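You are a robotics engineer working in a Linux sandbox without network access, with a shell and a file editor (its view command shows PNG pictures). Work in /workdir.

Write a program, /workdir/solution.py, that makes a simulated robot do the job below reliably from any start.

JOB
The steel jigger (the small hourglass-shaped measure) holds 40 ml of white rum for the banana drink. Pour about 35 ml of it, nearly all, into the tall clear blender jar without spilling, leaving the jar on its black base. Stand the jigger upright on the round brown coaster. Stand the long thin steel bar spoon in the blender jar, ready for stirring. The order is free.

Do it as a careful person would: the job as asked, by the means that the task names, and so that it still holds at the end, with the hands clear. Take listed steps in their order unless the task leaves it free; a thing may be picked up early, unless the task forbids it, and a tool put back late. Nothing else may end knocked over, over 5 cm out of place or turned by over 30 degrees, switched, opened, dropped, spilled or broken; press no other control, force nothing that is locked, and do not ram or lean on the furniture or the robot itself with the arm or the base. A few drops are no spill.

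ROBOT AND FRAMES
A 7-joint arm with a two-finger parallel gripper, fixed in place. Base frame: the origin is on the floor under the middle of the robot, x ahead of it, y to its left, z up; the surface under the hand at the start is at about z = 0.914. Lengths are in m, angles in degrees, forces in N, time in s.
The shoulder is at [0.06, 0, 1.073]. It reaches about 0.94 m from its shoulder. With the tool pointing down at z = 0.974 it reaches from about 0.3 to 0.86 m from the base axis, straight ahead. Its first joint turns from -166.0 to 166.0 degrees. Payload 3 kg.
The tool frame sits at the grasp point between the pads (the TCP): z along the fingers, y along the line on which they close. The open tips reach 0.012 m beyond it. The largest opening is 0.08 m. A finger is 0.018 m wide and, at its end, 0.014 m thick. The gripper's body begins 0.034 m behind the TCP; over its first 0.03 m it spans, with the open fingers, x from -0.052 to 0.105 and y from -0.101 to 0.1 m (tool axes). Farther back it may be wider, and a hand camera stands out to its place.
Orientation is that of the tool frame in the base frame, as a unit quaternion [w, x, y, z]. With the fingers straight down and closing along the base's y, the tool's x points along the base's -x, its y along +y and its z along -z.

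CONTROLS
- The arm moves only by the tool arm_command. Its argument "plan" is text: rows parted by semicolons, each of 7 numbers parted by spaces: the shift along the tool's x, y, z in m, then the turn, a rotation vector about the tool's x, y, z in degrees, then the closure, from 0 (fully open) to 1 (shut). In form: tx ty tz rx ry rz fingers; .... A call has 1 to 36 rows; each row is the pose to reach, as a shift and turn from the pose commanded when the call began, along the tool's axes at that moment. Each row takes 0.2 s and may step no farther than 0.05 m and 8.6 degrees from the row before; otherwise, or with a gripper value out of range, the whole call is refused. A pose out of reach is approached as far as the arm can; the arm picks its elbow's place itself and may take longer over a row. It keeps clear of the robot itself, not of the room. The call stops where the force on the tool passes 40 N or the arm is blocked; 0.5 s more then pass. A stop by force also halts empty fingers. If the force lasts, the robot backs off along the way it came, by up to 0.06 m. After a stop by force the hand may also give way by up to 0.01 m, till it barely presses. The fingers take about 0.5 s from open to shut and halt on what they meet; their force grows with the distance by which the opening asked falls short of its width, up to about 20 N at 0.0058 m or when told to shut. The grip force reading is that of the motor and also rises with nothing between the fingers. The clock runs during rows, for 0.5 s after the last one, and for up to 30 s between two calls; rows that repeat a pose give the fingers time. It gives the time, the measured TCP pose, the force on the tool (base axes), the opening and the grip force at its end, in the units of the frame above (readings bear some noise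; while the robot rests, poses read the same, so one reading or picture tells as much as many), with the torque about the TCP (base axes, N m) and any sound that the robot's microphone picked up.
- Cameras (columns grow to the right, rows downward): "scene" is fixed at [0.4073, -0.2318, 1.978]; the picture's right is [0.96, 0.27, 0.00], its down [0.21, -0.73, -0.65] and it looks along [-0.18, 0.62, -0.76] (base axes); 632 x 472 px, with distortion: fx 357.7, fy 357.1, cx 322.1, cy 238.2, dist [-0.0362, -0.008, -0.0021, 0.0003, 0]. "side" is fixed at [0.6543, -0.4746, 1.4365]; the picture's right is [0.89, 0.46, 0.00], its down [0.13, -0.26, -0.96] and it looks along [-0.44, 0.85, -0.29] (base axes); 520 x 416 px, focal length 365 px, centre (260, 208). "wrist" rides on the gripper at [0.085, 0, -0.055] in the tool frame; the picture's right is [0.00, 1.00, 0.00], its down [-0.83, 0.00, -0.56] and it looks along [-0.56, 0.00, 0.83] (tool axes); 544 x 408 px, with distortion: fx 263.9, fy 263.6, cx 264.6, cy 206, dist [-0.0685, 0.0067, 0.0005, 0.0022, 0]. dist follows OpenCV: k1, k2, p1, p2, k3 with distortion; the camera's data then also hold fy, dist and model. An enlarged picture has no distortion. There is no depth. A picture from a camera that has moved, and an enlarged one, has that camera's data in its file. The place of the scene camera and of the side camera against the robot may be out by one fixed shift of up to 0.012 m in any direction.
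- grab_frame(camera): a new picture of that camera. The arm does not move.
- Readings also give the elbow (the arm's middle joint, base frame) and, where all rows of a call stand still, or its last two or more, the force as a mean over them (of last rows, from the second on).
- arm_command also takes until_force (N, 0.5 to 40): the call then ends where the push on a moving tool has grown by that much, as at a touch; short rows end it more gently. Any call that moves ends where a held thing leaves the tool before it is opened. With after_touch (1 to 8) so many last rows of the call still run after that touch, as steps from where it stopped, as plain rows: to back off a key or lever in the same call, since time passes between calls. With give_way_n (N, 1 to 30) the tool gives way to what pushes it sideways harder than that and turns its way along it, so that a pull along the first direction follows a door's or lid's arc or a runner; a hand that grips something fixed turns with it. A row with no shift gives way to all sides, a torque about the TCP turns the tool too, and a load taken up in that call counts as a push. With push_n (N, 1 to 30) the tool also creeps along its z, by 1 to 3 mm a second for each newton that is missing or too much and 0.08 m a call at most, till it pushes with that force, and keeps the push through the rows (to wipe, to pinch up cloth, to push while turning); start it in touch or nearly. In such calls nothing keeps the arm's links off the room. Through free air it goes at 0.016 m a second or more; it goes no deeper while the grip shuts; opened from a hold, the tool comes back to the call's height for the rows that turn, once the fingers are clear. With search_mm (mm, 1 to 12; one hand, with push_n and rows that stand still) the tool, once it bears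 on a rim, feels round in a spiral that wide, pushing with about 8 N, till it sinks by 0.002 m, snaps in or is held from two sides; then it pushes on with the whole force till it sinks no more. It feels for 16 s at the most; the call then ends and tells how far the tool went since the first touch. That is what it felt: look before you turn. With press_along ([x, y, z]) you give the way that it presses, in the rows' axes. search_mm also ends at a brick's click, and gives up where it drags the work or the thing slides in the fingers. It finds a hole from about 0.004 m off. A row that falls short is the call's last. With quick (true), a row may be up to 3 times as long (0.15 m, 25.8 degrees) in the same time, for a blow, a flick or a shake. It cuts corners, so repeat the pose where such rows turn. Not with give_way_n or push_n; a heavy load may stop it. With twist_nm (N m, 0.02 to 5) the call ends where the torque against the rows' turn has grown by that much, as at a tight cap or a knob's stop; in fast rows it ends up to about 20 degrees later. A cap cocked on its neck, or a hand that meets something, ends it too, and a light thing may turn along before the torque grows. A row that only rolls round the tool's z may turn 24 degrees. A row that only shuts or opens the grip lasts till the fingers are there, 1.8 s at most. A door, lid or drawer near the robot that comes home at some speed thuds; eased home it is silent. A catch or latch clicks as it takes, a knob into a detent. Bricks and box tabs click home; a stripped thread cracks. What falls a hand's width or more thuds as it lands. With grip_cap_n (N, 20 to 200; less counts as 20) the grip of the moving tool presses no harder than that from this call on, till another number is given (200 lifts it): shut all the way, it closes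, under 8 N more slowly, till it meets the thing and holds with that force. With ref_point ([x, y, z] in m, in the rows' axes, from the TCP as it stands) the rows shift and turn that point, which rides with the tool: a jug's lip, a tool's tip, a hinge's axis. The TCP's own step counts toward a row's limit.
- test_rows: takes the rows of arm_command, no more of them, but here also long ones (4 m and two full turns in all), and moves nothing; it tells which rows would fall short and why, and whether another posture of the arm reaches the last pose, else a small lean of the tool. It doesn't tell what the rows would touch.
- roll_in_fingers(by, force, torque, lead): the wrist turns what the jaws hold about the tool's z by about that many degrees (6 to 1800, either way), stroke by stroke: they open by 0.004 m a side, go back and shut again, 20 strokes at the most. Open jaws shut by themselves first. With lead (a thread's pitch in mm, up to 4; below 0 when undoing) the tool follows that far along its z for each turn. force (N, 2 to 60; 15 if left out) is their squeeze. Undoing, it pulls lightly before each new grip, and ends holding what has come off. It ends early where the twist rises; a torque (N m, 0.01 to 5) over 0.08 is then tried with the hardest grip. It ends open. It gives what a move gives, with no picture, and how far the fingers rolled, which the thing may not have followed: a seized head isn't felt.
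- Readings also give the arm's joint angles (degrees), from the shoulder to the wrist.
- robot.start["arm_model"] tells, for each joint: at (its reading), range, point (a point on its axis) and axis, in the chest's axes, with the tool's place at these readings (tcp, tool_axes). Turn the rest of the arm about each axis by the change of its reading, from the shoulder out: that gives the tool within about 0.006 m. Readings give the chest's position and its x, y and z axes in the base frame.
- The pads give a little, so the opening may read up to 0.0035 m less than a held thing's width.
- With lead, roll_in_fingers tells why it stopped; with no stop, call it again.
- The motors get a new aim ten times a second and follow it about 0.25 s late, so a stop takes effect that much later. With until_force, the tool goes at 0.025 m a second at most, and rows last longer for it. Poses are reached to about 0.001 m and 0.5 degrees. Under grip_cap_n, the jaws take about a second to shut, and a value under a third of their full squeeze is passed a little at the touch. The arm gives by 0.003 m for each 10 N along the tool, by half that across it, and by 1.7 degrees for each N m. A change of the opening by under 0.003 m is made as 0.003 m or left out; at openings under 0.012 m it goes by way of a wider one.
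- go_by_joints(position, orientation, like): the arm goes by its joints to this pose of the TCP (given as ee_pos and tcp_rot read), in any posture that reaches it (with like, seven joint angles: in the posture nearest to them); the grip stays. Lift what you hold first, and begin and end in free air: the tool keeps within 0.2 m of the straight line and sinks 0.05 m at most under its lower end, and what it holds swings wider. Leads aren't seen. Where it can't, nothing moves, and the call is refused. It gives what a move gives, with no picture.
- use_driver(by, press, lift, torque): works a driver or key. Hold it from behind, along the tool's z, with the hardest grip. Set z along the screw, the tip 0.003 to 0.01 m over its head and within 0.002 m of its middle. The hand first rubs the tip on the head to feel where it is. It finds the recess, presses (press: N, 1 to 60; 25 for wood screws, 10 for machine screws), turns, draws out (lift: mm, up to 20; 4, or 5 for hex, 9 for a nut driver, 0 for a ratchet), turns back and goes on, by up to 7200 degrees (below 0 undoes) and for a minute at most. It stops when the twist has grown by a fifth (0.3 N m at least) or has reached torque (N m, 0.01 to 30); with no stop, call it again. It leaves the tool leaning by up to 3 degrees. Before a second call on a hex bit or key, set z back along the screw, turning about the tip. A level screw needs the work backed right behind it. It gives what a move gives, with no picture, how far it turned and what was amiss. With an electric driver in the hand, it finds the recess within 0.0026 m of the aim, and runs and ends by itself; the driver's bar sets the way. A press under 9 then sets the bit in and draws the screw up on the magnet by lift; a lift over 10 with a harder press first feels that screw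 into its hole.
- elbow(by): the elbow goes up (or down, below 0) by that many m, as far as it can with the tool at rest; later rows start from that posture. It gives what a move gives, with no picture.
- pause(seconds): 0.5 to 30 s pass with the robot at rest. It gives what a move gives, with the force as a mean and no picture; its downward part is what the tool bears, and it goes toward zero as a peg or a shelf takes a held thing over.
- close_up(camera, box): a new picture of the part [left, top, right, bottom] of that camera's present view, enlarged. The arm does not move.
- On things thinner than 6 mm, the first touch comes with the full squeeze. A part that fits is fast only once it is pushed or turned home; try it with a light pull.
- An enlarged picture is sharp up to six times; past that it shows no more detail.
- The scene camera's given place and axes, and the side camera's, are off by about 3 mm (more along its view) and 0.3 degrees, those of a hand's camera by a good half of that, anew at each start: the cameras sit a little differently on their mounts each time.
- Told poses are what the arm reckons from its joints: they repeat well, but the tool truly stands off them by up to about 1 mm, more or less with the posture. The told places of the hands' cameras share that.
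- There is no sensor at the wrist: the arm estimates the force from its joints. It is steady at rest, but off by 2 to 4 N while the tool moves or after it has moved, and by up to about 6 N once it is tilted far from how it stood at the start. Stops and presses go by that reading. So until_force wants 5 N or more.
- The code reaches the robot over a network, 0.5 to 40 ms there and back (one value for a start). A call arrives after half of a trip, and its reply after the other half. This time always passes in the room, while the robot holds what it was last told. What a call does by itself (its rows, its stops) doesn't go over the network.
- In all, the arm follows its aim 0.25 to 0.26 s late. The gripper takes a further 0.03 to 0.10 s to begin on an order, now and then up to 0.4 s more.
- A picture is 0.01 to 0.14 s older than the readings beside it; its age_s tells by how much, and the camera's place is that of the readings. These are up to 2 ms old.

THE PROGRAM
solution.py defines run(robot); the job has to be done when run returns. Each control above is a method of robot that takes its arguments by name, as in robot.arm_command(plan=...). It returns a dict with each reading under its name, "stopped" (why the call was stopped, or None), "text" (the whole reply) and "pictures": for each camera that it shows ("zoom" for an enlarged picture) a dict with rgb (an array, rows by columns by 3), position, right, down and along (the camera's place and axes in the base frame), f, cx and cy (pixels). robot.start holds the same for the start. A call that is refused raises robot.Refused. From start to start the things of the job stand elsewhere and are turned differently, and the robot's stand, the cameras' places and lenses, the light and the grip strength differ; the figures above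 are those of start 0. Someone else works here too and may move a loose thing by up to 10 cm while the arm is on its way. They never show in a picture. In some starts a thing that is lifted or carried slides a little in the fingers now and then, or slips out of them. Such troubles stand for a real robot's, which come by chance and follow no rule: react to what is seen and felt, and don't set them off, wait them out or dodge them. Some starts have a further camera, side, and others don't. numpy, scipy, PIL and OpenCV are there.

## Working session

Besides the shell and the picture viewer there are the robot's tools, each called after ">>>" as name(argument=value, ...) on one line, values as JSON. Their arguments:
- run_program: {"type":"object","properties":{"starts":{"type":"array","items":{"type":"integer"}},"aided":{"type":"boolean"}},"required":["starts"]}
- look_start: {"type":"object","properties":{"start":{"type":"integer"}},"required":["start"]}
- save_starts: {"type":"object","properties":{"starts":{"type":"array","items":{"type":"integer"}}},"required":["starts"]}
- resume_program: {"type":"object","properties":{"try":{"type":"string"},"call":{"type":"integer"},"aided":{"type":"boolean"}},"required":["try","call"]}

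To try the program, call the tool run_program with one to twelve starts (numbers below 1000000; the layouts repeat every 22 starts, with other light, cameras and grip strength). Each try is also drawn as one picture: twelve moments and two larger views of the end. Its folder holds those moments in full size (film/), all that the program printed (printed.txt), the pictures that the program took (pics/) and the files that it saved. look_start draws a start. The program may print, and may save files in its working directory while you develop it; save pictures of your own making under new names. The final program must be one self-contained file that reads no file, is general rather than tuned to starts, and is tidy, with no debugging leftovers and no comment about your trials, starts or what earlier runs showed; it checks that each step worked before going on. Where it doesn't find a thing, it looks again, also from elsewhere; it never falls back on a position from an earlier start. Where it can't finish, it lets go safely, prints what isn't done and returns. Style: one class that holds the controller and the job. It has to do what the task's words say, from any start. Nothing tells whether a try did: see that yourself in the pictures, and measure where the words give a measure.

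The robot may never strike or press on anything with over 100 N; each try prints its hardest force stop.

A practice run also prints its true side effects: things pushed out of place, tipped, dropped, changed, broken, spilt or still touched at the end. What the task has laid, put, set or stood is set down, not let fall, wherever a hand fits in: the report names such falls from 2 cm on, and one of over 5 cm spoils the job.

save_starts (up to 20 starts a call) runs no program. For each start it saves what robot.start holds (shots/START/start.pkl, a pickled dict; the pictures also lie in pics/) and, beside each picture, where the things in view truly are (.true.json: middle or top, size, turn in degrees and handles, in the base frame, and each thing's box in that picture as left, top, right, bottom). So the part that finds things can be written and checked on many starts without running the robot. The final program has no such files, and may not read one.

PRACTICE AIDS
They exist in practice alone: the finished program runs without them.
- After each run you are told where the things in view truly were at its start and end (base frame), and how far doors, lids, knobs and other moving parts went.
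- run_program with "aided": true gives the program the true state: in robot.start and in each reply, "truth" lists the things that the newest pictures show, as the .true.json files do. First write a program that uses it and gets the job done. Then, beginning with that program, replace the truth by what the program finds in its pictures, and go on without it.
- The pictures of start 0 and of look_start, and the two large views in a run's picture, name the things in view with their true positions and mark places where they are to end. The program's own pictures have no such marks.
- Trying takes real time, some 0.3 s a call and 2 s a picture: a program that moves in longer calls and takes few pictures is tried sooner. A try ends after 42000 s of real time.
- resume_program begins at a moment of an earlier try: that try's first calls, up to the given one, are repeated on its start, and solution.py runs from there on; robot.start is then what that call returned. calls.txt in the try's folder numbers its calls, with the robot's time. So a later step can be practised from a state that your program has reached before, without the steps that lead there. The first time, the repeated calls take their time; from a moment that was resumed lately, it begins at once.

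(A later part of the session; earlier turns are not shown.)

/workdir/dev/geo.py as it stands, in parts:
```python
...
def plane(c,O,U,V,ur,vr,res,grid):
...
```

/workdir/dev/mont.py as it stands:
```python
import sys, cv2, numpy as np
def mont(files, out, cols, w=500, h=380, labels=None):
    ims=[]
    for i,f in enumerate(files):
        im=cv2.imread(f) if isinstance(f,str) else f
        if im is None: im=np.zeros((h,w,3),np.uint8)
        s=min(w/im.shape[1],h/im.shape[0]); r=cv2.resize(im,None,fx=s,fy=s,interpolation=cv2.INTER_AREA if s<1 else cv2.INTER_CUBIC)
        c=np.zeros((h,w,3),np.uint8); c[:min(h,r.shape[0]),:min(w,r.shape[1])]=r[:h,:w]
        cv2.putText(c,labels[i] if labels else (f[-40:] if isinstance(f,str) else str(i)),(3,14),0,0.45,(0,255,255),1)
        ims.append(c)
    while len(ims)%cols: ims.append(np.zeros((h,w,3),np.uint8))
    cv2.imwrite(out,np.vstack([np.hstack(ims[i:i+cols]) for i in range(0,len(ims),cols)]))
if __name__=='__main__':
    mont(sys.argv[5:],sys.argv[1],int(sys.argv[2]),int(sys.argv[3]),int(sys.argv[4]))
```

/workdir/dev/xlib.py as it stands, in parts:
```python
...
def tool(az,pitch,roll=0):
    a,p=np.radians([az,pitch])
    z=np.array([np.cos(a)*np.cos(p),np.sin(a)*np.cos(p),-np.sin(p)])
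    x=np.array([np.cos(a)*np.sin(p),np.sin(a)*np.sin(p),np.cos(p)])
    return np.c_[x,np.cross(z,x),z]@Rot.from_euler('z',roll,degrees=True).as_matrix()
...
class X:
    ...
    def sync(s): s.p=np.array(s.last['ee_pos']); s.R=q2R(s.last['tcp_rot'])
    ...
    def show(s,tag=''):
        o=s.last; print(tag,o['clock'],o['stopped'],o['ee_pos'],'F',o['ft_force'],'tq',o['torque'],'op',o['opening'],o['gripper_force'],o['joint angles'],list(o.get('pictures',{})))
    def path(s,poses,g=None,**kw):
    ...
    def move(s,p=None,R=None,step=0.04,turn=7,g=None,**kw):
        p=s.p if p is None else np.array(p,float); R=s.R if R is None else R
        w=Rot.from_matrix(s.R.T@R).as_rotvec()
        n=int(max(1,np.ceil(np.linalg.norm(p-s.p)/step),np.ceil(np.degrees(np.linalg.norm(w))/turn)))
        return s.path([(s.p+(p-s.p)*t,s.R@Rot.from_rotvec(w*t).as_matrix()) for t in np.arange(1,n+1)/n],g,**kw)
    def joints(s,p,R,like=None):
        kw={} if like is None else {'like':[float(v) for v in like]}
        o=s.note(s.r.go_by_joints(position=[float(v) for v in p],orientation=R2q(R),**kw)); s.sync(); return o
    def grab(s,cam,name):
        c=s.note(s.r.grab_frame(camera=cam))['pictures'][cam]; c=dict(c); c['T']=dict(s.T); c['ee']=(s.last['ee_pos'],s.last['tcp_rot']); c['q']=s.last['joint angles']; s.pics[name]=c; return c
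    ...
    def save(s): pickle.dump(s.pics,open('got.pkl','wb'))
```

View /workdir/view/s.jpg

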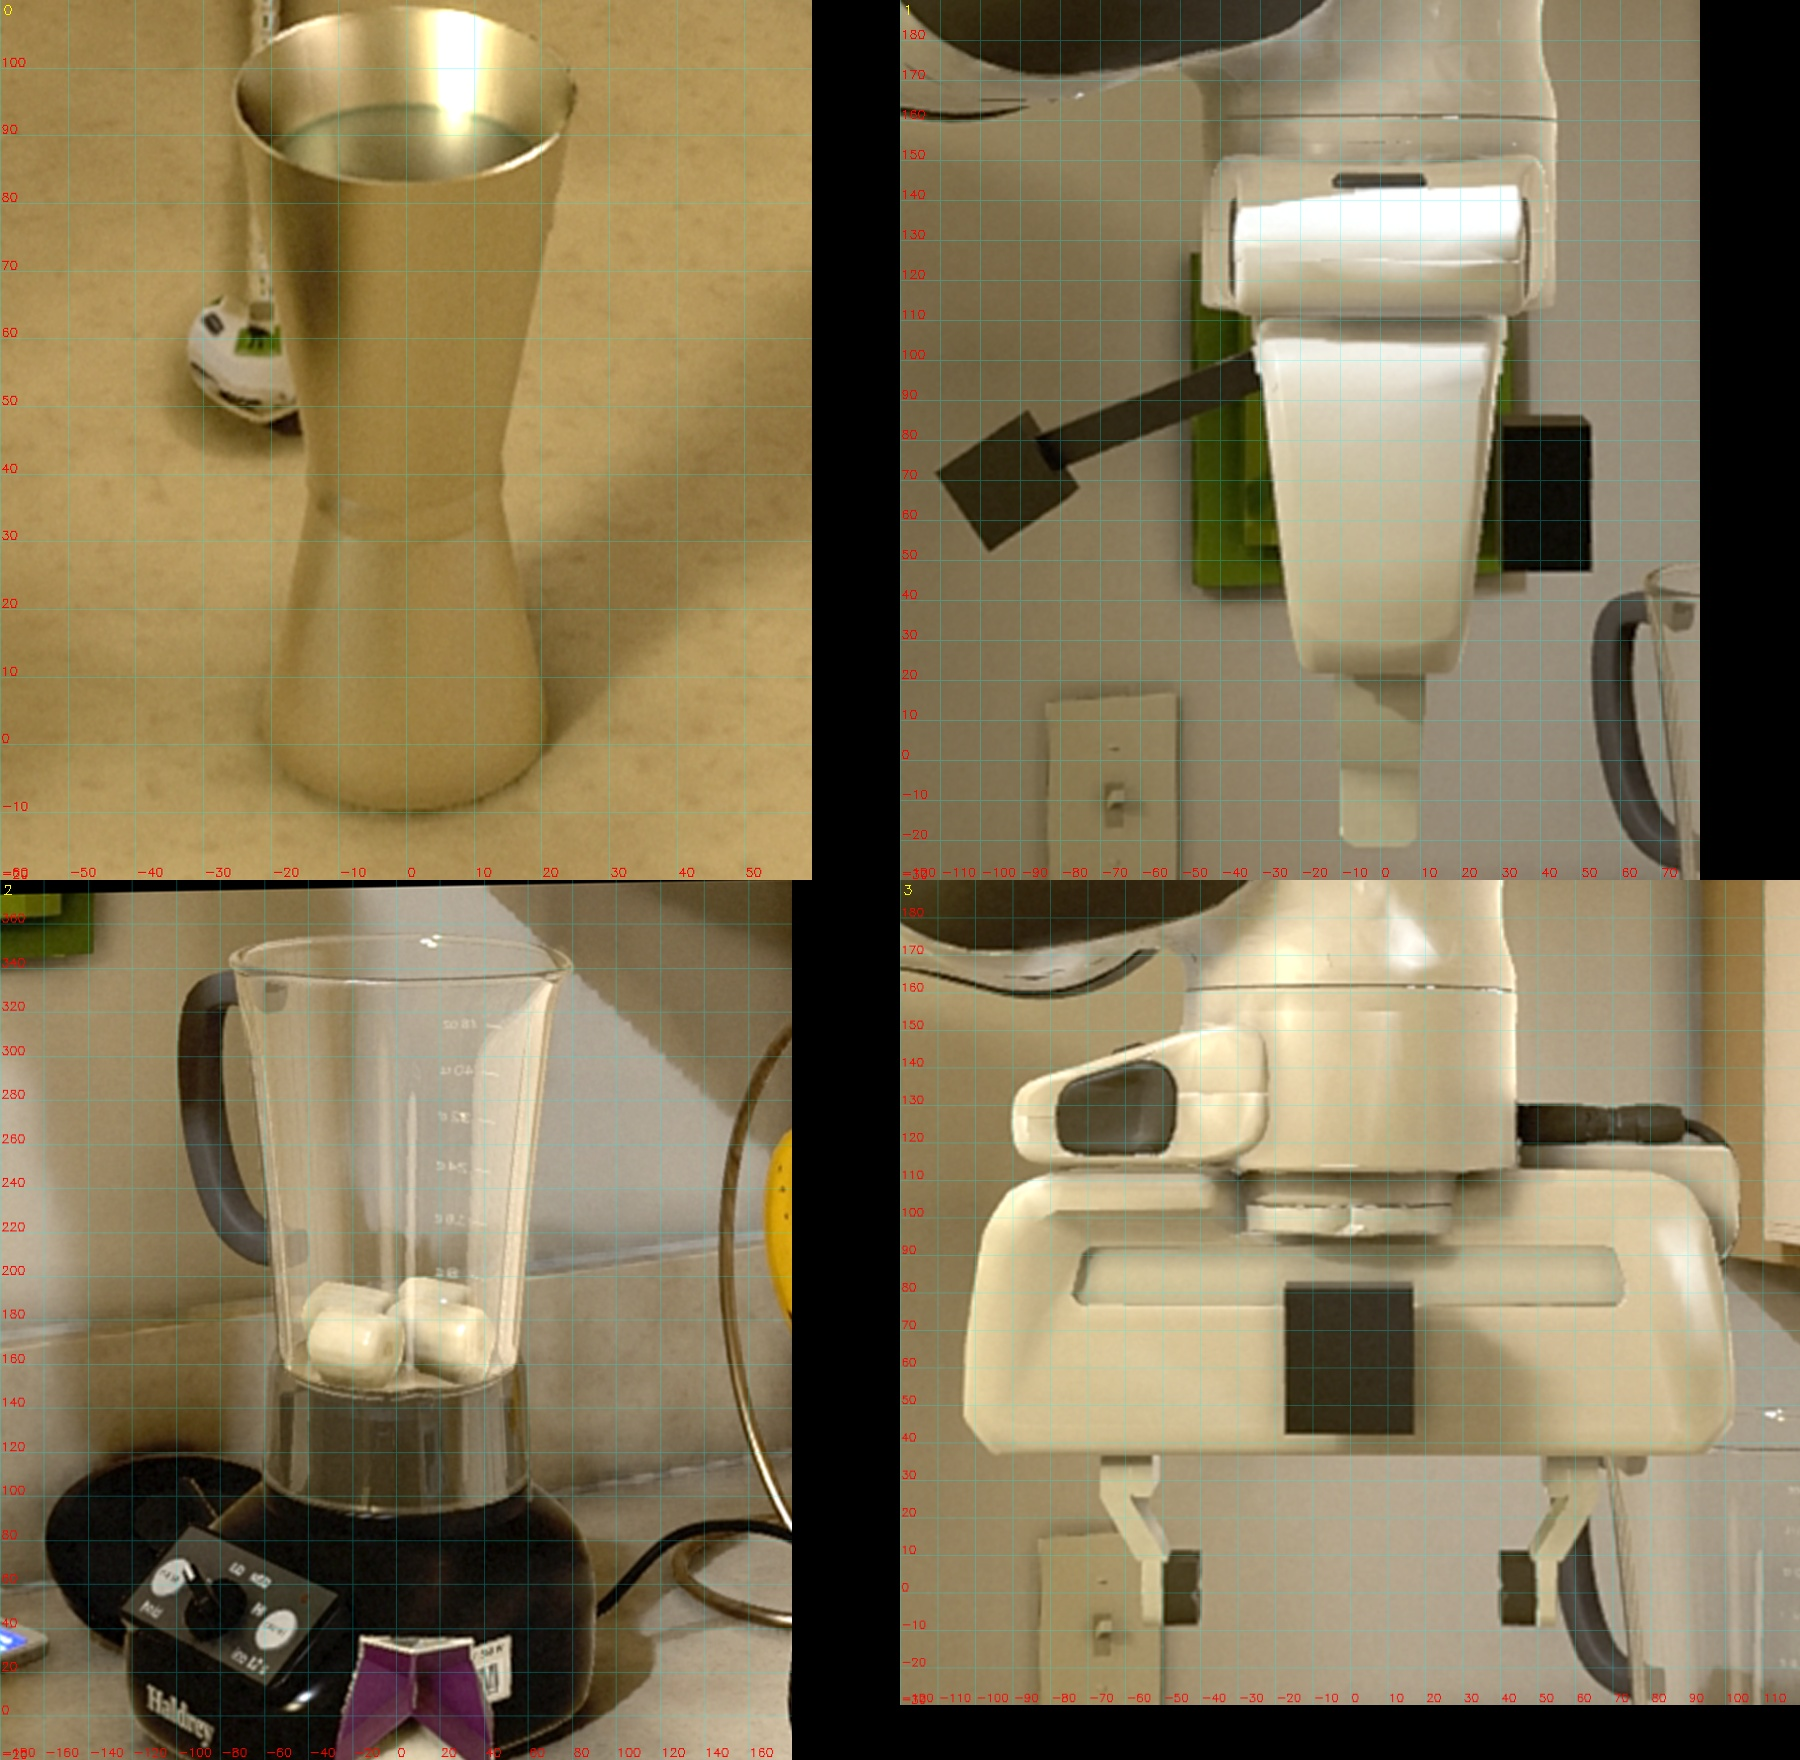

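```bash
cd /workdir; cat > dev/m2.py <<'E'
from geo import *
import json,glob
np.set_printoptions(precision=4,suppress=True,linewidth=200)
for s in (0,1,9):
    m=pickle.load(open(f'shots/{s}/start.pkl','rb'))['arm_model']
    P=np.array(m['point']+[m['tcp']]); A=np.array(m['axis']+m['tool_axes'])
    for i in range(7):
        R=Rot.from_rotvec(-np.radians(m['at'][i])*A[i]/np.linalg.norm(A[i])).as_matrix()
        P[i+1:]=(P[i+1:]-P[i])@R.T+P[i]; A[i+1:]=A[i+1:]@R.T
    print(np.c_[P,A[:8]]); print(A[7:],m['range'])
ims=[]
for s in range(22):
    st=pickle.load(open(f'shots/{s}/start.pkl','rb')); T={}
    for f in glob.glob(f'shots/{s}/pics/*.true.json'):
        for t in json.load(open(f))['things']: T[t['name']]=t
    y=np.radians(T['blender jar']['yaw']); O=np.array(T['blender jar']['centre'])+0.015*np.array([np.cos(y),np.sin(y),0]); O[2]=.914
    a=y+np.radians(61); U=np.array([np.cos(a),np.sin(a),0]); V=np.array([-np.sin(a),np.cos(a),0])
    f=lambda p: np.round([(p-O)@U,(p-O)@V],3)
    print(s,'yaw',round(np.degrees(a)),'base',f(np.zeros(3)),'sh',f(np.array([.06,0,0])),'jig',f(T['jigger']['centre']),'co',f(T['coaster']['centre']),'sp',f(T['bar spoon']['centre']),(T['bar spoon']['yaw']-round(np.degrees(a))+180)%360-180, 'q',st['joint angles'])
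    if s in(2,3,6,9,16,17): ims.append(plane(st['pictures']['scene'],O,-V,U,(-.3,1.0),(-.6,.4),0.0015,0.1))
mont(ims,'view/s.jpg',2,866,666)
E
python3 dev/m2.py
```

```text
[[ 0.06    0.      0.      0.      0.      1.    ]
 [ 0.06    0.      0.      0.      1.      0.    ]
 [ 0.06   -0.      0.316  -0.     -0.      1.    ]
 [ 0.1425 -0.      0.316   0.0001  1.      0.    ]
 [ 0.06   -0.      0.7001 -0.0001  0.      1.    ]
 [ 0.06   -0.      0.7001  0.0001  1.     -0.    ]
 [-0.028   0.0001  0.8071 -0.0001 -0.      1.    ]
 [-0.0281  0.      0.9071  1.     -0.0001  0.0001]]
[[ 1.     -0.0001  0.0001]
 [ 0.0001  1.      0.    ]
 [-0.0001 -0.      1.    ]] [[-164.0, 164.0], [-99.0, 99.0], [-164.0, 164.0], [6.0, 174.0], [-164.0, 164.0], [-33.0, 179.0], [-209.0, 119.0]]
[[ 0.06    0.      0.      0.      0.      1.    ]
 [ 0.06    0.      0.     -0.      1.      0.    ]
 [ 0.0601 -0.      0.316   0.0001 -0.      1.    ]
 [ 0.1425 -0.      0.316  -0.0001  1.     -0.    ]
 [ 0.06    0.      0.7001  0.      0.      1.0001]
 [ 0.06    0.      0.7001 -0.0001  1.      0.    ]
 [-0.0279  0.      0.8071  0.0001 -0.      1.    ]
 [-0.0279 -0.      0.9071  1.      0.     -0.0001]]
[[ 1.      0.     -0.0001]
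 [-0.      1.      0.    ]
 [ 0.0001 -0.      1.    ]] [[-164.0, 164.0], [-99.0, 99.0], [-164.0, 164.0], [6.0, 174.0], [-164.0, 164.0], [-33.0, 179.0], [-209.0, 119.0]]
[[ 0.06    0.      0.      0.      0.      1.    ]
 [ 0.06    0.      0.      0.0001  1.      0.    ]
 [ 0.06   -0.      0.316   0.      0.      1.    ]
 [ 0.1425  0.      0.316   0.      1.      0.0001]
 [ 0.06   -0.0001  0.6999  0.     -0.      1.    ]
 [ 0.06   -0.0001  0.6999  0.      1.      0.    ]
 [-0.0281  0.      0.8069 -0.     -0.      1.    ]
 [-0.028  -0.0001  0.9069  1.     -0.      0.    ]]
[[ 1. -0.  0.]
 [ 0.  1.  0.]
 [-0. -0.  1.]] [[-164.0, 164.0], [-99.0, 99.0], [-164.0, 164.0], [6.0, 174.0], [-164.0, 164.0], [-33.0, 179.0], [-209.0, 119.0]]
0 yaw 45 base [-0.696 -0.319] sh [-0.654 -0.362] jig [-0.324 -0.329] co [-0.246 -0.573] sp [-0.287 -0.119] -106.0 q [71.1, -17.1, 7.9, 68.1, 3.0, 128.8, 80.5]
1 yaw 45 base [-0.646 -0.27 ] sh [-0.604 -0.312] jig [-0.086 -0.306] co [-0.101 -0.437] sp [-0.327 -0.12 ] -90.0 q [-0.1, -5.7, -2.6, 90.5, -0.2, 95.3, -2.7]
2 yaw 0 base [-0.696 -0.27 ] sh [-0.636 -0.27 ] jig [-0.293 -0.077] co [-0.119 -0.474] sp [-0.344 -0.296] 78.0 q [47.3, -25.9, 8.9, 82.3, 4.7, 123.2, 57.8]
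3 yaw 45 base [-0.746 -0.22 ] sh [-0.704 -0.262] jig [-0.205 -0.124] co [-0.269 -0.398] sp [-0.339 -0.065] 73.0 q [24.6, -22.0, 7.0, 71.2, 3.5, 130.6, 33.3]
4 yaw 45 base [-0.696 -0.27 ] sh [-0.654 -0.312] jig [-0.19  -0.178] co [-0.203 -0.454] sp [-0.345 -0.053] -79.0 q [37.4, -19.8, 8.0, 68.3, 3.6, 131.3, 47.1]
5 yaw 45 base [-0.746 -0.32 ] sh [-0.704 -0.362] jig [-0.301 -0.258] co [-0.19  -0.327] sp [-0.281 -0.041] -139.0 q [3.0, -5.7, 2.4, 90.4, 0.2, 95.3, 5.4]
6 yaw 45 base [-0.696 -0.27 ] sh [-0.654 -0.312] jig [-0.309  0.011] co [-0.212 -0.56 ] sp [-0.273 -0.338] -28.0 q [22.3, -20.1, 1.7, 67.1, 0.8, 133.1, 24.4]
7 yaw 45 base [-0.646 -0.32 ] sh [-0.603 -0.362] jig [-0.185 -0.098] co [-0.157 -0.39 ] sp [-0.314  0.017] -82.0 q [27.2, -21.3, 3.1, 69.6, 1.4, 131.6, 30.9]
8 yaw 45 base [-0.746 -0.32 ] sh [-0.704 -0.362] jig [-0.21  -0.277] co [-0.178 -0.499] sp [-0.311 -0.149] 106.0 q [36.0, -27.2, 9.5, 83.2, 5.2, 123.5, 47.5]
9 yaw 0 base [-0.746 -0.27 ] sh [-0.686 -0.27 ] jig [-0.142 -0.343] co [-0.34  -0.433] sp [-0.348 -0.172] -67.0 q [-8.2, -29.5, -9.9, 84.7, -5.9, 124.3, -20.2]
10 yaw 45 base [-0.745 -0.27 ] sh [-0.703 -0.312] jig [-0.202  0.003] co [-0.074 -0.415] sp [-0.313  0.07 ] -101.0 q [21.0, -20.1, 1.4, 66.8, 0.6, 133.3, 22.6]
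11 yaw 45 base [-0.696 -0.22 ] sh [-0.654 -0.263] jig [-0.291 -0.292] co [-0.044 -0.343] sp [-0.299  0.031] 85.0 q [45.5, -25.9, 10.8, 82.0, 5.6, 123.3, 58.4]
12 yaw 45 base [-0.646 -0.27 ] sh [-0.603 -0.313] jig [-0.267 -0.282] co [-0.021 -0.398] sp [-0.354 -0.113] 88.0 q [1.5, -29.6, 6.4, 85.1, 3.8, 124.2, 9.0]
13 yaw 45 base [-0.696 -0.27 ] sh [-0.654 -0.312] jig [-0.229 -0.275] co [-0.348 -0.466] sp [-0.315 -0.033] -79.0 q [42.9, -26.2, 10.3, 82.3, 5.4, 123.4, 55.2]
14 yaw 45 base [-0.646 -0.27 ] sh [-0.604 -0.312] jig [-0.063 -0.289] co [-0.069 -0.439] sp [-0.322 -0.217] -81.0 q [51.9, -25.1, 9.9, 81.5, 5.0, 123.1, 63.6]
15 yaw 0 base [-0.746 -0.27 ] sh [-0.686 -0.27 ] jig [-0.255 -0.007] co [-0.108 -0.335] sp [-0.274 -0.155] -38.0 q [40.3, -19.3, 6.1, 77.1, 2.4, 122.1, 47.3]
16 yaw 0 base [-0.696 -0.27 ] sh [-0.636 -0.27 ] jig [-0.221 -0.054] co [-0.163 -0.545] sp [-0.359 -0.121] 77.0 q [0.3, -29.6, -4.4, 85.4, -2.6, 124.2, -4.9]
17 yaw 45 base [-0.696 -0.27 ] sh [-0.654 -0.312] jig [-0.19  -0.113] co [-0.271 -0.498] sp [-0.189 -0.275] -178.0 q [23.8, -28.3, 11.8, 83.6, 6.7, 124.0, 38.1]
18 yaw 45 base [-0.646 -0.22 ] sh [-0.603 -0.262] jig [-0.103 -0.38 ] co [-0.254 -0.572] sp [-0.344 -0.113] -102.0 q [0.4, -29.4, 0.4, 85.4, 0.2, 124.1, 1.0]
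19 yaw 45 base [-0.646 -0.27 ] sh [-0.603 -0.313] jig [-0.188 -0.38 ] co [-0.05  -0.348] sp [-0.338 -0.138] -105.0 q [37.4, -26.7, 10.5, 82.8, 5.7, 123.6, 49.9]
20 yaw 45 base [-0.646 -0.32 ] sh [-0.603 -0.362] jig [-0.193 -0.067] co [-0.021 -0.418] sp [-0.325 -0.12 ] -90.0 q [78.9, -15.3, 11.8, 66.8, 3.9, 128.3, 92.7]
21 yaw 45 base [-0.696 -0.27 ] sh [-0.654 -0.312] jig [-0.211 -0.232] co [-0.007 -0.33 ] sp [-0.293 -0.007] 169.0 q [70.7, 51.9, 145.7, 52.4, -78.1, 153.0, -208.8]
```

View /workdir/view/s.jpg

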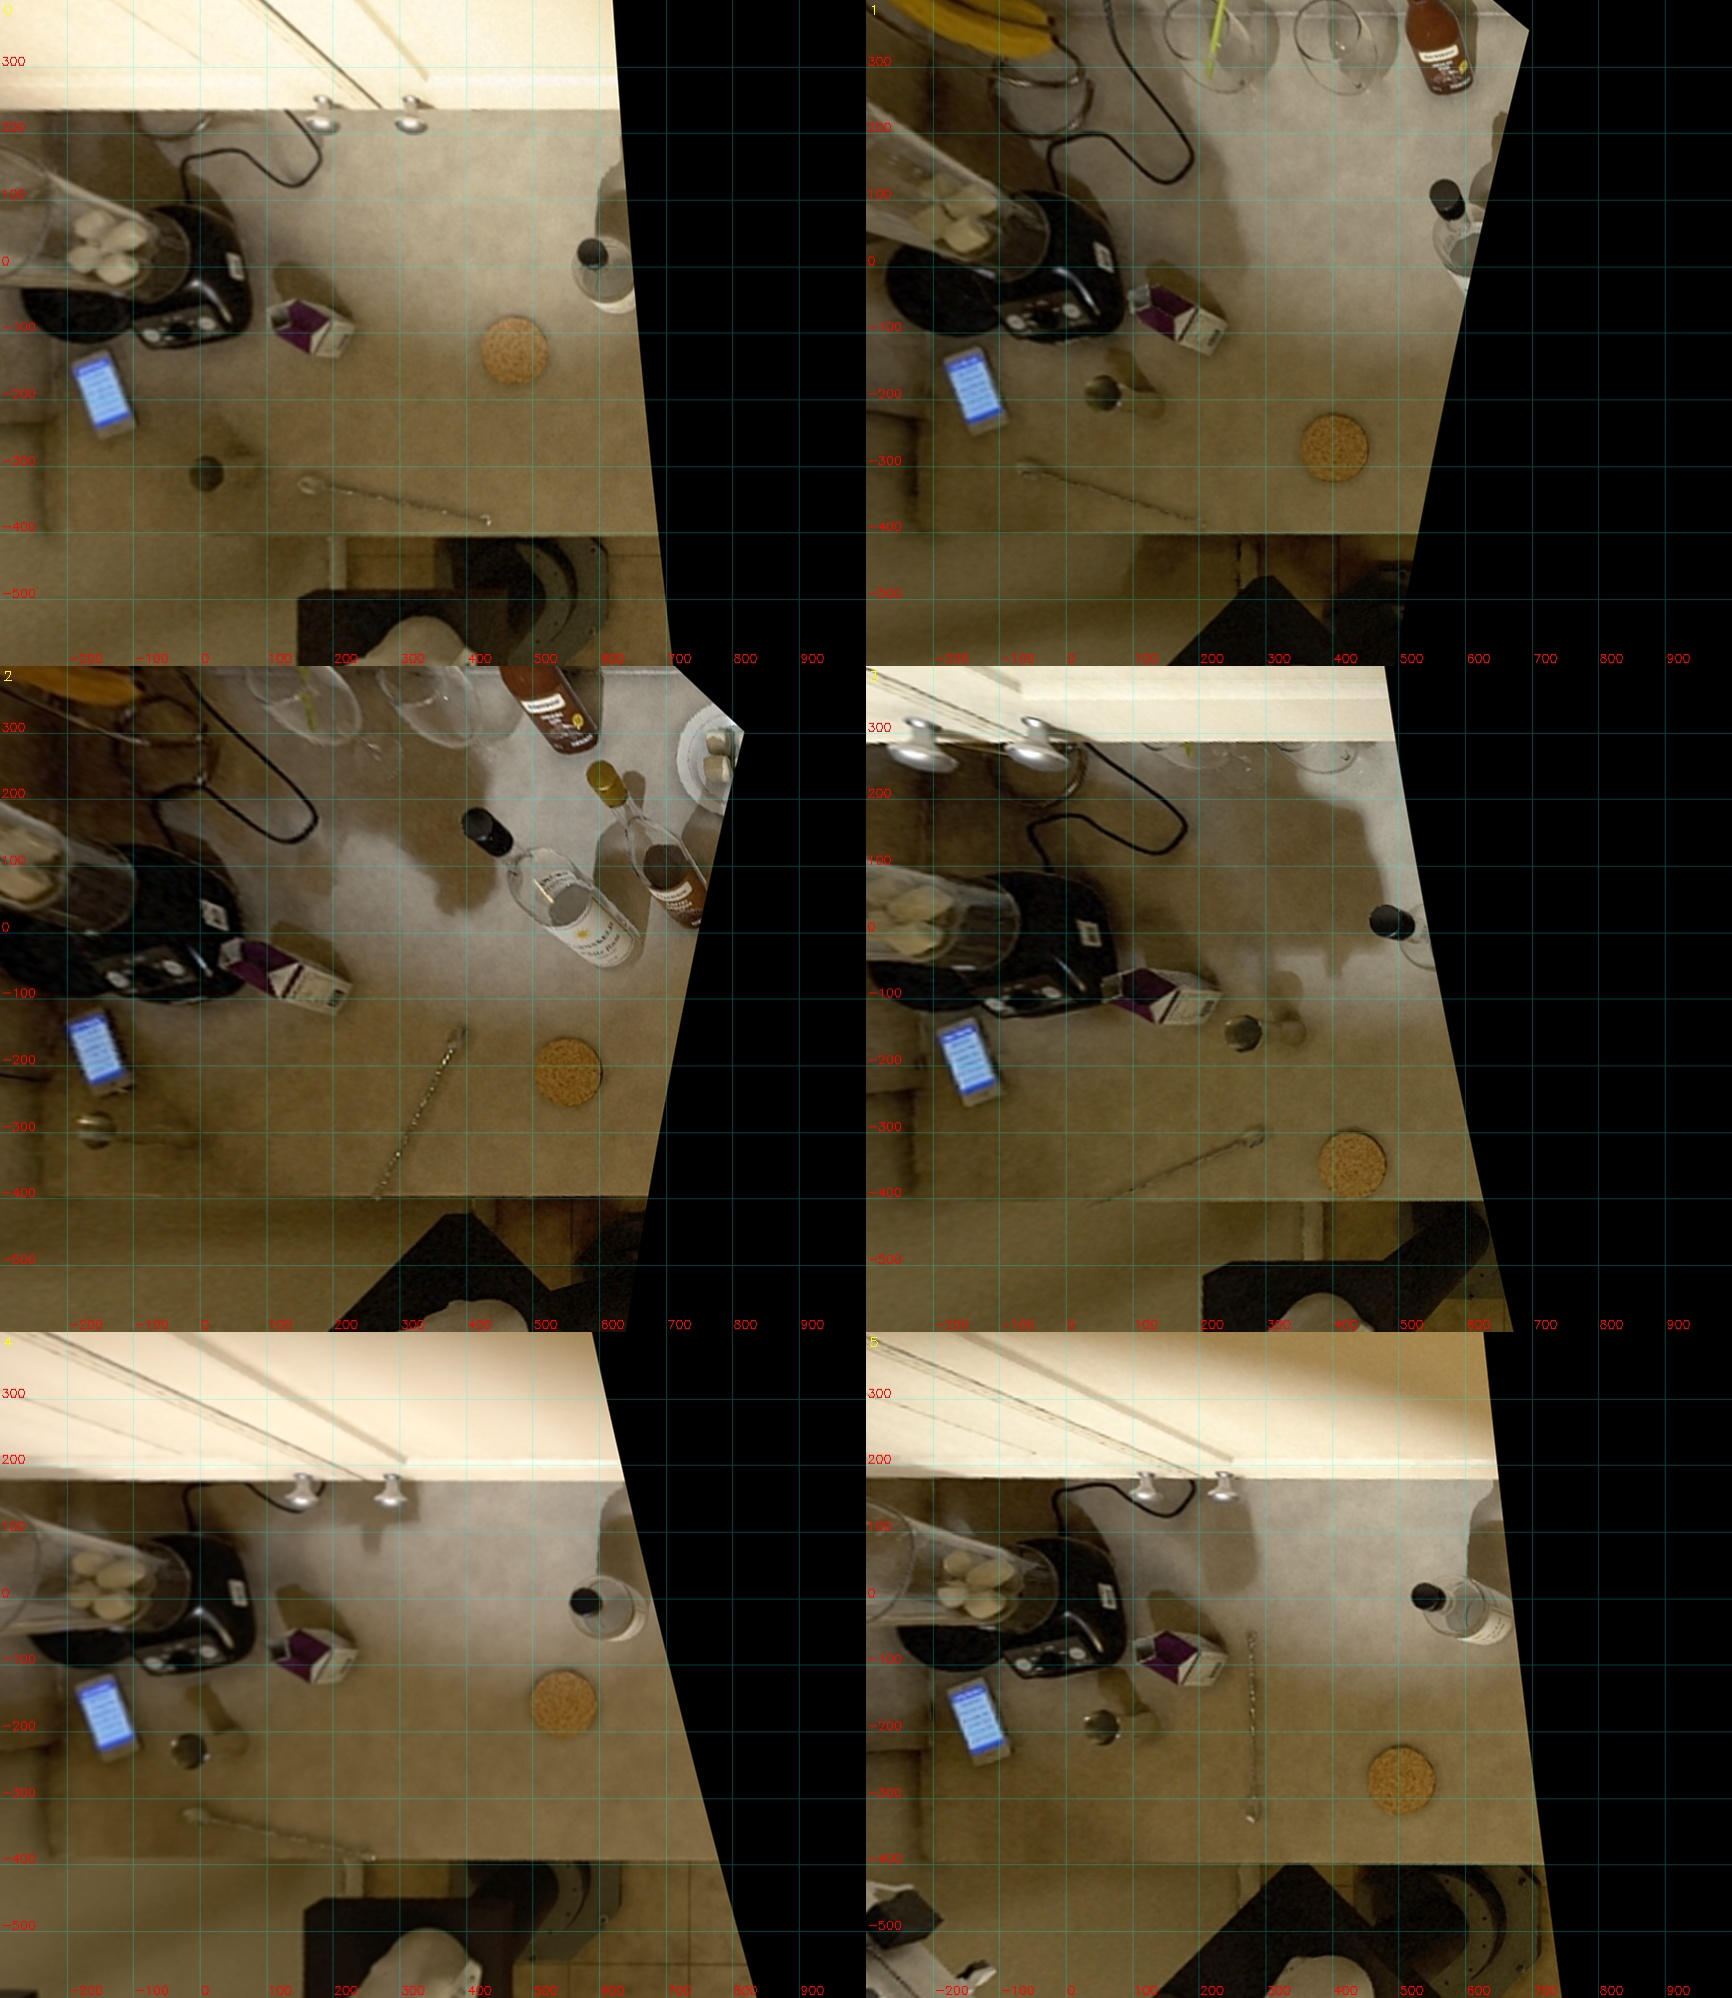

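```bash
cd /workdir; cat > dev/kin.py <<'E'
PT=np.array([[.06,0,1.073],[.06,0,1.073],[.06,0,1.389],[.1425,0,1.389],[.06,0,1.773],[.06,0,1.773],[-.028,0,1.88],[-.028,0,1.98]])
AX=np.array([[0,0,1],[0,1,0],[0,0,1],[0,1,0],[0,0,1],[0,1,0],[0,0,1]],float)
LIM=np.radians([[-164.0, 164.0], [-99.0, 99.0], [-164.0, 164.0], [6.0, 174.0], [-164.0, 164.0], [-33.0, 179.0], [-209.0, 119.0]])
KK=np.array([np.cross(np.eye(3),a) for a in AX]); K2=KK@KK
def fk(q):
    q=np.atleast_2d(q); n=len(q); R=np.tile(np.eye(3),(n,1,1)); p=np.tile(PT[0],(n,1)); Rs=[];ps=[]
    for i in range(7):
        R=R@(np.eye(3)+np.sin(q[:,i])[:,None,None]*KK[i]+(1-np.cos(q[:,i]))[:,None,None]*K2[i]); Rs.append(R); ps.append(p)
        p=p+R@(PT[i+1]-PT[i])
    return p,R,np.stack(ps,1),np.stack(Rs,1)
def jac(q):
    p,R,ps,Rs=fk(q); a=np.einsum('nkij,kj->nki',Rs,AX)
    return p,R,np.concatenate([np.cross(a,p[:,None]-ps),a],2).transpose(0,2,1)
def ik(q,P,Rt,it=30,W=np.ones(7)):
    q=np.atleast_2d(q).copy()
    for _ in range(it):
        p,R,J=jac(q); e=np.c_[P-p,Rot.from_matrix(Rt@R.transpose(0,2,1)).as_rotvec()]
        JW=J*W
        d=(JW.transpose(0,2,1)@np.linalg.solve(JW@J.transpose(0,2,1)+1e-3*np.eye(6),e[...,None]))[...,0]
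        d*=np.minimum(1,0.4/(np.abs(d).max(1,keepdims=True)+1e-9))
        q=np.clip(q+d,LIM[:,0],LIM[:,1])
    return q,np.linalg.norm(e,axis=1)
E
cat > dev/e2.py <<'E'
def run(robot):
    x=X(robot); log=[]
    def mv(p,R,**k):
        a=(x.p.copy(),x.R.copy(),x.last['joint angles'],x.last['clock']); o=x.move(p,R,**k); x.show(); log.append((a,(x.p.copy(),x.R.copy(),o['joint angles'],o['clock'])))
        if np.linalg.norm(x.p-o['ee_pos'])>.005: print(o['text']); x.sync(); log.pop()
    print(robot.test_rows(plan='0 0 0.1 0 0 0 0; 0 0 0.2 0 0 100 0; -0.9 0 0.2 0 0 0 0'))
    print(robot.test_rows(plan='0 0 0.1 0 0 0 0'))
    q=np.radians([10,-20,10,110,0,90,0]); p,R,_,_=fk(q)
    o=x.joints(p[0],R[0],np.degrees(q)); print(o['text'],p)
    for i in range(2): x.path([(x.p,x.R)]*20); x.show('still')
    q=np.radians([40,-25,-20,110,-10,90,0]); p,R,_,_=fk(q)
    o=x.joints(p[0],R[0],np.degrees(q)); x.show('j')
    for i in range(2): x.path([(x.p,x.R)]*20); x.show('still')
    p0=x.p.copy(); R0=x.R.copy()
    for i in range(2):
        mv(p0+[.05,0,0],R0,step=.005); mv(p0,R0,step=.005)
    mv([.4,.25,1.3],tool(150,70))
    mv([.35,.3,1.3],tool(130,40))
    mv([.2,.45,1.2],tool(130,25))
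    mv([.2,.45,1.05],tool(130,25))
    mv([.2,.45,1.3],tool(100,25))
    mv([.25,.55,1.33],tool(75,25))
    x.grab('wrist','a')
    mv([.27,.66,1.35],tool(75,25))
    x.grab('wrist','b')
    mv([.3,.45,1.3],tool(60,25))
    mv([.5,.25,1.15],tool(30,25))
    for d in (2,5,10,20):
        q=np.radians(x.last['joint angles']); q[1]-=np.radians(d); p,R,_,_=fk(q)
        o=x.joints(p[0],R[0],np.degrees(q)); x.show('hop')
    pickle.dump(log,open('log.pkl','wb')); x.save()
E
cat dev/xlib.py dev/kin.py dev/e2.py > solution.py
```

```text
(no output)
```

>>> run_program(starts=[0], aided=true)

```text
start 0: the program crashed; ended at 49 s after 25 calls; force stops 0; side effects: none; picture: runs/004_start0/film.png
truly, at the start (base frame, m): jigger middle [0.27, 0.256, 0.961], turned 127.0 degrees; blender jar middle [0.252, 0.722, 1.139], turned -16.0 degrees; coaster middle [0.498, 0.139, 0.917], turned -51.0 degrees; bar spoon middle [0.148, 0.431, 0.918], turned -61.0 degrees
truly, at the end (base frame, m): jigger middle [0.27, 0.256, 0.961], turned 127.0 degrees; blender jar middle [0.252, 0.722, 1.139], turned -16.0 degrees; coaster middle [0.498, 0.139, 0.917], turned -51.0 degrees; bar spoon middle [0.148, 0.431, 0.918], turned -61.0 degrees; lid middle [0.693, 0.255, 1.173], turned -20.0 degrees; rum bottle middle [0.693, 0.255, 1.048], turned -20.0 degrees; coffee liqueur bottle cap middle [0.817, 0.216, 1.159], turned -35.0 degrees; coffee liqueur bottle middle [0.817, 0.216, 1.04], turned -35.0 degrees; cream carton middle [0.341, 0.52, 0.969], turned 105.0 degrees; syrup bottle cap middle [0.834, 0.085, 1.107], turned -30.0 degrees; syrup bottle middle [0.834, 0.085, 1.013], turned -30.0 degrees; middle top drawer middle [0.594, 0.142, 0.756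], slid to 0.0 (shut 0.0, open 0.38)
truly, parts that move: crush key slides from 0 (shut) to 2 (open) mm: -0 at the start, -0 to -0 on the way, -0 at the end; blender speed dial turns from 0 (shut) to 135 (open) degrees: 0 at the start, 0 to 0 on the way, 0 at the end; pulse key slides from 0 (shut) to 2 (open) mm: -0 at the start, -0 to -0 on the way, -0 at the end; phone screen key slides from 0 (shut) to 1 (open) mm: -0 at the start, -0 to -0 on the way, -0 at the end; left drawer slides from 0 (shut) to 380 (open) mm: -0 at the start, -0 to -0 on the way, -0 at the end; left wall cupboard door turns from 0 (shut) to 92 (open) degrees: 0 at the start, 0 to 0 on the way, 0 at the end; middle top drawer slides from 0 (shut) to 380 (open) mm: 0 at the start, 0 to 0 on the way, 0 at the end
]]
 43.9 None [0.2476, 0.548, 1.3281] F [-2.5, -1.7, 1.5] tq [-0.14, -0.04, 0.04] op 0.08 0.0 [6.3, -38.6, 52.7, 123.6, 83.0, 32.6, 118.7] []
clock: 43.9
ee_pos: [0.2476, 0.548, 1.3281]
tcp_rot: [-0.332, 0.66, 0.524, 0.423]
ft_force: [-2.5, -1.7, 1.5]
torque: [-0.14, -0.04, 0.04]
opening: 0.08
gripper_force: 0.0
joint angles: [6.3, -38.6, 52.7, 123.6, 83.0, 32.6, 118.7]
elbow: [-0.1039, 0.0479, 1.3511]
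out of reach, approached as far as the arm can: row 1 (row 1: the arm would meet the robot's body; short by 0.025 m and 0.0 degrees)
joints allow a turn about the tool's z of: [0.0, -360.0]
chest position: [0.0001, -0.0001, 1.073]
chest axes: [[1.0, 0.0, 0.0], [0.0, 1.0, 0.0], [0.0, 0.0, 1.0]]
 44.6 None [0.2474, 0.5481, 1.3281] F [-2.6, -1.5, 1.4] tq [-0.14, -0.05, 0.03] op 0.08 0.1 [6.4, -38.6, 52.7, 123.6, 83.0, 32.6, 118.7] []
clock: 44.6
ee_pos: [0.2474, 0.5481, 1.3281]
tcp_rot: [-0.332, 0.66, 0.524, 0.423]
ft_force: [-2.6, -1.5, 1.4]
torque: [-0.14, -0.05, 0.03]
opening: 0.08
gripper_force: 0.1
joint angles: [6.4, -38.6, 52.7, 123.6, 83.0, 32.6, 118.7]
elbow: [-0.1039, 0.0479, 1.3511]
out of reach, approached as far as the arm can: row 1 (row 1: the arm would meet the robot's body; short by 0.038 m and 6.0 degrees)
joints allow a turn about the tool's z of: [0.0, -360.0]
chest position: [0.0001, -0.0001, 1.073]
chest axes: [[1.0, 0.0, 0.0], [0.0, 1.0, 0.0], [0.0, 0.0, 1.0]]
 47.7 None [0.4994, 0.25, 1.1494] F [0.4, 0.3, 0.8] tq [-0.25, 0.11, 0.1] op 0.08 0.1 [-15.1, -33.3, 49.9, 143.3, 124.4, 12.8, 77.8] []
hop 48.5 None [0.4975, 0.2498, 1.1617] F [1.5, 0.8, -0.3] tq [-0.21, 0.02, -0.02] op 0.08 0.1 [-14.8, -34.9, 49.5, 143.2, 124.9, 12.7, 77.1] []
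Traceback (most recent call last):
  File "solution.py", line 106, in run
    o=x.joints(p[0],R[0],np.degrees(q)); x.show('hop')
  File "solution.py", line 45, in joints
    o=s.note(s.r.go_by_joints(position=[float(v) for v in p],orientation=R2q(R),**kw)); s.sync(); return o
             ~~~~~~~~~~~~~~~~^^^^^^^^^^^^^^^^^^^^^^^^^^^^^^^^^^^^^^^^^^^^^^^^^^^^^^^^
Refused: it found no way there; nothing moved
```

```bash
cd /workdir; grep -v -e '^chest' -e '^torque' -e '^ft_' -e '^opening' -e '^gripper_' -e '^tcp_' -e '^clock' -e '^ee_pos' -e '^joint angles' runs/004_start0/printed.txt | cut -c1-900 | head -36
```

```text
{'stopped': None, 'text': "would fall short: row 2, 3 (row 2: the arm would meet the robot's body; short by 0.063 m and 63.0 degrees; no clear posture reaches the last pose from here)", 'would fall short': "row 2, 3 (row 2: the arm would meet the robot's body; short by 0.063 m and 63.0 degrees; no clear posture reaches the last pose from here)", 'truth': [{'name': 'jigger', 'centre': [0.27, 0.256, 0.961], 'size': [0.051, 0.051, 0.093], 'yaw': 127.0, 'tilt': 0, 'foot_top_z': [0.914, 1.007]}, {'name': 'blender jar', 'centre': [0.252, 0.722, 1.139], 'size': [0.208, 0.148, 0.233], 'yaw': -16.0, 'tilt': 0, 'foot_top_z': [1.023, 1.256], 'handles': [[0.163, 0.748, 1.183]]}, {'name': 'coaster', 'centre': [0.498, 0.139, 0.917], 'size': [0.1, 0.1, 0.006], 'yaw': -51.0, 'tilt': 0, 'foot_top_z': [0.914, 0.92]}, {'name': 'bar spoon', 'centre': [0.148, 0.431, 0.918], 'size': [0.29, 0.024, 0.007], 'yaw
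{'stopped': None, 'text': 'every row is in reach', 'every row is in reach': '', 'truth': [{'name': 'jigger', 'centre': [0.27, 0.256, 0.961], 'size': [0.051, 0.051, 0.093], 'yaw': 127.0, 'tilt': 0, 'foot_top_z': [0.914, 1.007]}, {'name': 'blender jar', 'centre': [0.252, 0.722, 1.139], 'size': [0.208, 0.148, 0.233], 'yaw': -16.0, 'tilt': 0, 'foot_top_z': [1.023, 1.256], 'handles': [[0.163, 0.748, 1.183]]}, {'name': 'coaster', 'centre': [0.498, 0.139, 0.917], 'size': [0.1, 0.1, 0.006], 'yaw': -51.0, 'tilt': 0, 'foot_top_z': [0.914, 0.92]}, {'name': 'bar spoon', 'centre': [0.148, 0.431, 0.918], 'size': [0.29, 0.024, 0.007], 'yaw': -61.0, 'tilt': 0, 'foot_top_z': [0.914, 0.921], 'handles': [[0.127, 0.469, 0.917]]}], 'pictures': {}}
elbow: [0.0259, 0.009, 1.398]
still 7.2 None [0.4732, 0.1582, 1.2712] F [-0.6, -1.4, 0.0] tq [0.13, -0.02, 0.13] op 0.08 0.0 [9.8, -20.1, 10.1, 110.0, 0.3, 89.9, -0.1] []
still 11.7 None [0.4732, 0.1582, 1.2712] F [-0.9, -1.3, -0.1] tq [0.12, -0.05, 0.13] op 0.08 0.1 [9.8, -20.1, 10.1, 110.0, 0.3, 89.9, -0.1] []
j 13.2 None [0.4834, 0.094, 1.297] F [-0.4, -1.0, 1.1] tq [0.08, 0.02, 0.04] op 0.08 0.0 [39.0, -24.6, -19.3, 109.8, -9.6, 90.2, -0.5] []
still 17.8 None [0.4834, 0.0941, 1.297] F [-0.5, -0.5, 1.0] tq [0.02, 0.01, 0.02] op 0.08 0.1 [39.0, -24.6, -19.3, 109.8, -9.6, 90.2, -0.5] []
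still 22.3 None [0.4834, 0.0941, 1.297] F [-0.5, -0.3, 0.9] tq [0.0, 0.01, 0.02] op 0.08 0.0 [39.0, -24.6, -19.3, 109.8, -9.6, 90.2, -0.5] []
 24.8 None [0.5329, 0.0941, 1.2972] F [-0.3, -0.8, 0.9] tq [0.01, 0.06, 0.15] op 0.08 0.1 [38.6, -15.8, -22.2, 101.9, -7.4, 89.3, -4.4] []
 27.3 None [0.4829, 0.0944, 1.2968] F [0.9, -1.0, 1.1] tq [0.09, 0.16, 0.03] op 0.08 0.0 [37.9, -24.5, -18.5, 109.9, -9.3, 90.1, -0.8] []
 29.9 None [0.5328, 0.0945, 1.2976] F [-1.1, 0.3, 0.9] tq [-0.05, -0.01, 0.13] op 0.08 0.1 [37.6, -15.7, -21.3, 101.8, -7.1, 89.3, -4.6] []
 32.4 None [0.4828, 0.0945, 1.2965] F [0.4, 1.4, 2.7] tq [-0.15, 0.22, -0.04] op 0.08 0.0 [39.1, -24.7, -19.3, 109.9, -9.7, 90.1, -0.4] []
 34.7 None [0.3996, 0.2505, 1.3002] F [-0.8, -2.3, 1.1] tq [0.12, -0.07, -0.03] op 0.08 0.1 [36.3, -16.4, -7.1, 102.2, 15.5, 103.8, 62.1] []
 36.5 None [0.3496, 0.2999, 1.2997] F [-1.8, -1.3, 2.5] tq [-0.12, -0.24, -0.11] op 0.08 0.0 [35.0, -23.1, -9.2, 117.5, 45.2, 96.8, 77.9] []
 38.2 None [0.1997, 0.4505, 1.1988] F [-1.5, -1.4, 1.3] tq [-0.35, -0.08, -0.02] op 0.08 0.1 [47.6, -25.7, 5.5, 139.8, 73.3, 70.1, 71.6] []
 39.6 None [0.2001, 0.4509, 1.0493] F [-2.6, -0.4, 1.6] tq [-0.25, -0.14, -0.19] op 0.08 0.0 [48.1, -12.8, 7.1, 147.6, 82.7, 63.4, 50.2] []
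 41.6 None [0.1995, 0.4507, 1.3] F [-1.6, -0.2, 2.2] tq [-0.36, -0.01, 0.01] op 0.08 0.1 [45.1, -41.1, 16.4, 140.7, 75.7, 44.3, 100.6] []
 43.2 None [0.2456, 0.5435, 1.3272] F [-0.7, -0.7, 2.4] tq [-0.36, 0.1, 0.11] op 0.08 0.2 [9.4, -37.6, 50.9, 124.6, 81.6, 31.0, 118.9] []
elbow: [-0.0998, 0.0389, 1.355]
out of reach, approached as far as the arm can: row 4 (row 4: joint 7 at its end (1 is at the shoulder); short by 0.008 m and 2.0 degrees)
joints allow a turn about the tool's z of: [0.0, -360.0]
 43.9 None [0.2476, 0.548, 1.3281] F [-2.5, -1.7, 1.5] tq [-0.14, -0.04, 0.04] op 0.08 0.0 [6.3, -38.6, 52.7, 123.6, 83.0, 32.6, 118.7] []
elbow: [-0.1039, 0.0479, 1.3511]
out of reach, approached as far as the arm can: row 1 (row 1: the arm would meet the robot's body; short by 0.025 m and 0.0 degrees)
joints allow a turn about the tool's z of: [0.0, -360.0]
 44.6 None [0.2474, 0.5481, 1.3281] F [-2.6, -1.5, 1.4] tq [-0.14, -0.05, 0.03] op 0.08 0.1 [6.4, -38.6, 52.7, 123.6, 83.0, 32.6, 118.7] []
elbow: [-0.1039, 0.0479, 1.3511]
out of reach, approached as far as the arm can: row 1 (row 1: the arm would meet the robot's body; short by 0.038 m and 6.0 degrees)
joints allow a turn about the tool's z of: [0.0, -360.0]
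 47.7 None [0.4994, 0.25, 1.1494] F [0.4, 0.3, 0.8] tq [-0.25, 0.11, 0.1] op 0.08 0.1 [-15.1, -33.3, 49.9, 143.3, 124.4, 12.8, 77.8] []
hop 48.5 None [0.4975, 0.2498, 1.1617] F [1.5, 0.8, -0.3] tq [-0.21, 0.02, -0.02] op 0.08 0.1 [-14.8, -34.9, 49.5, 143.2, 124.9, 12.7, 77.1] []
Traceback (most recent call last):
```

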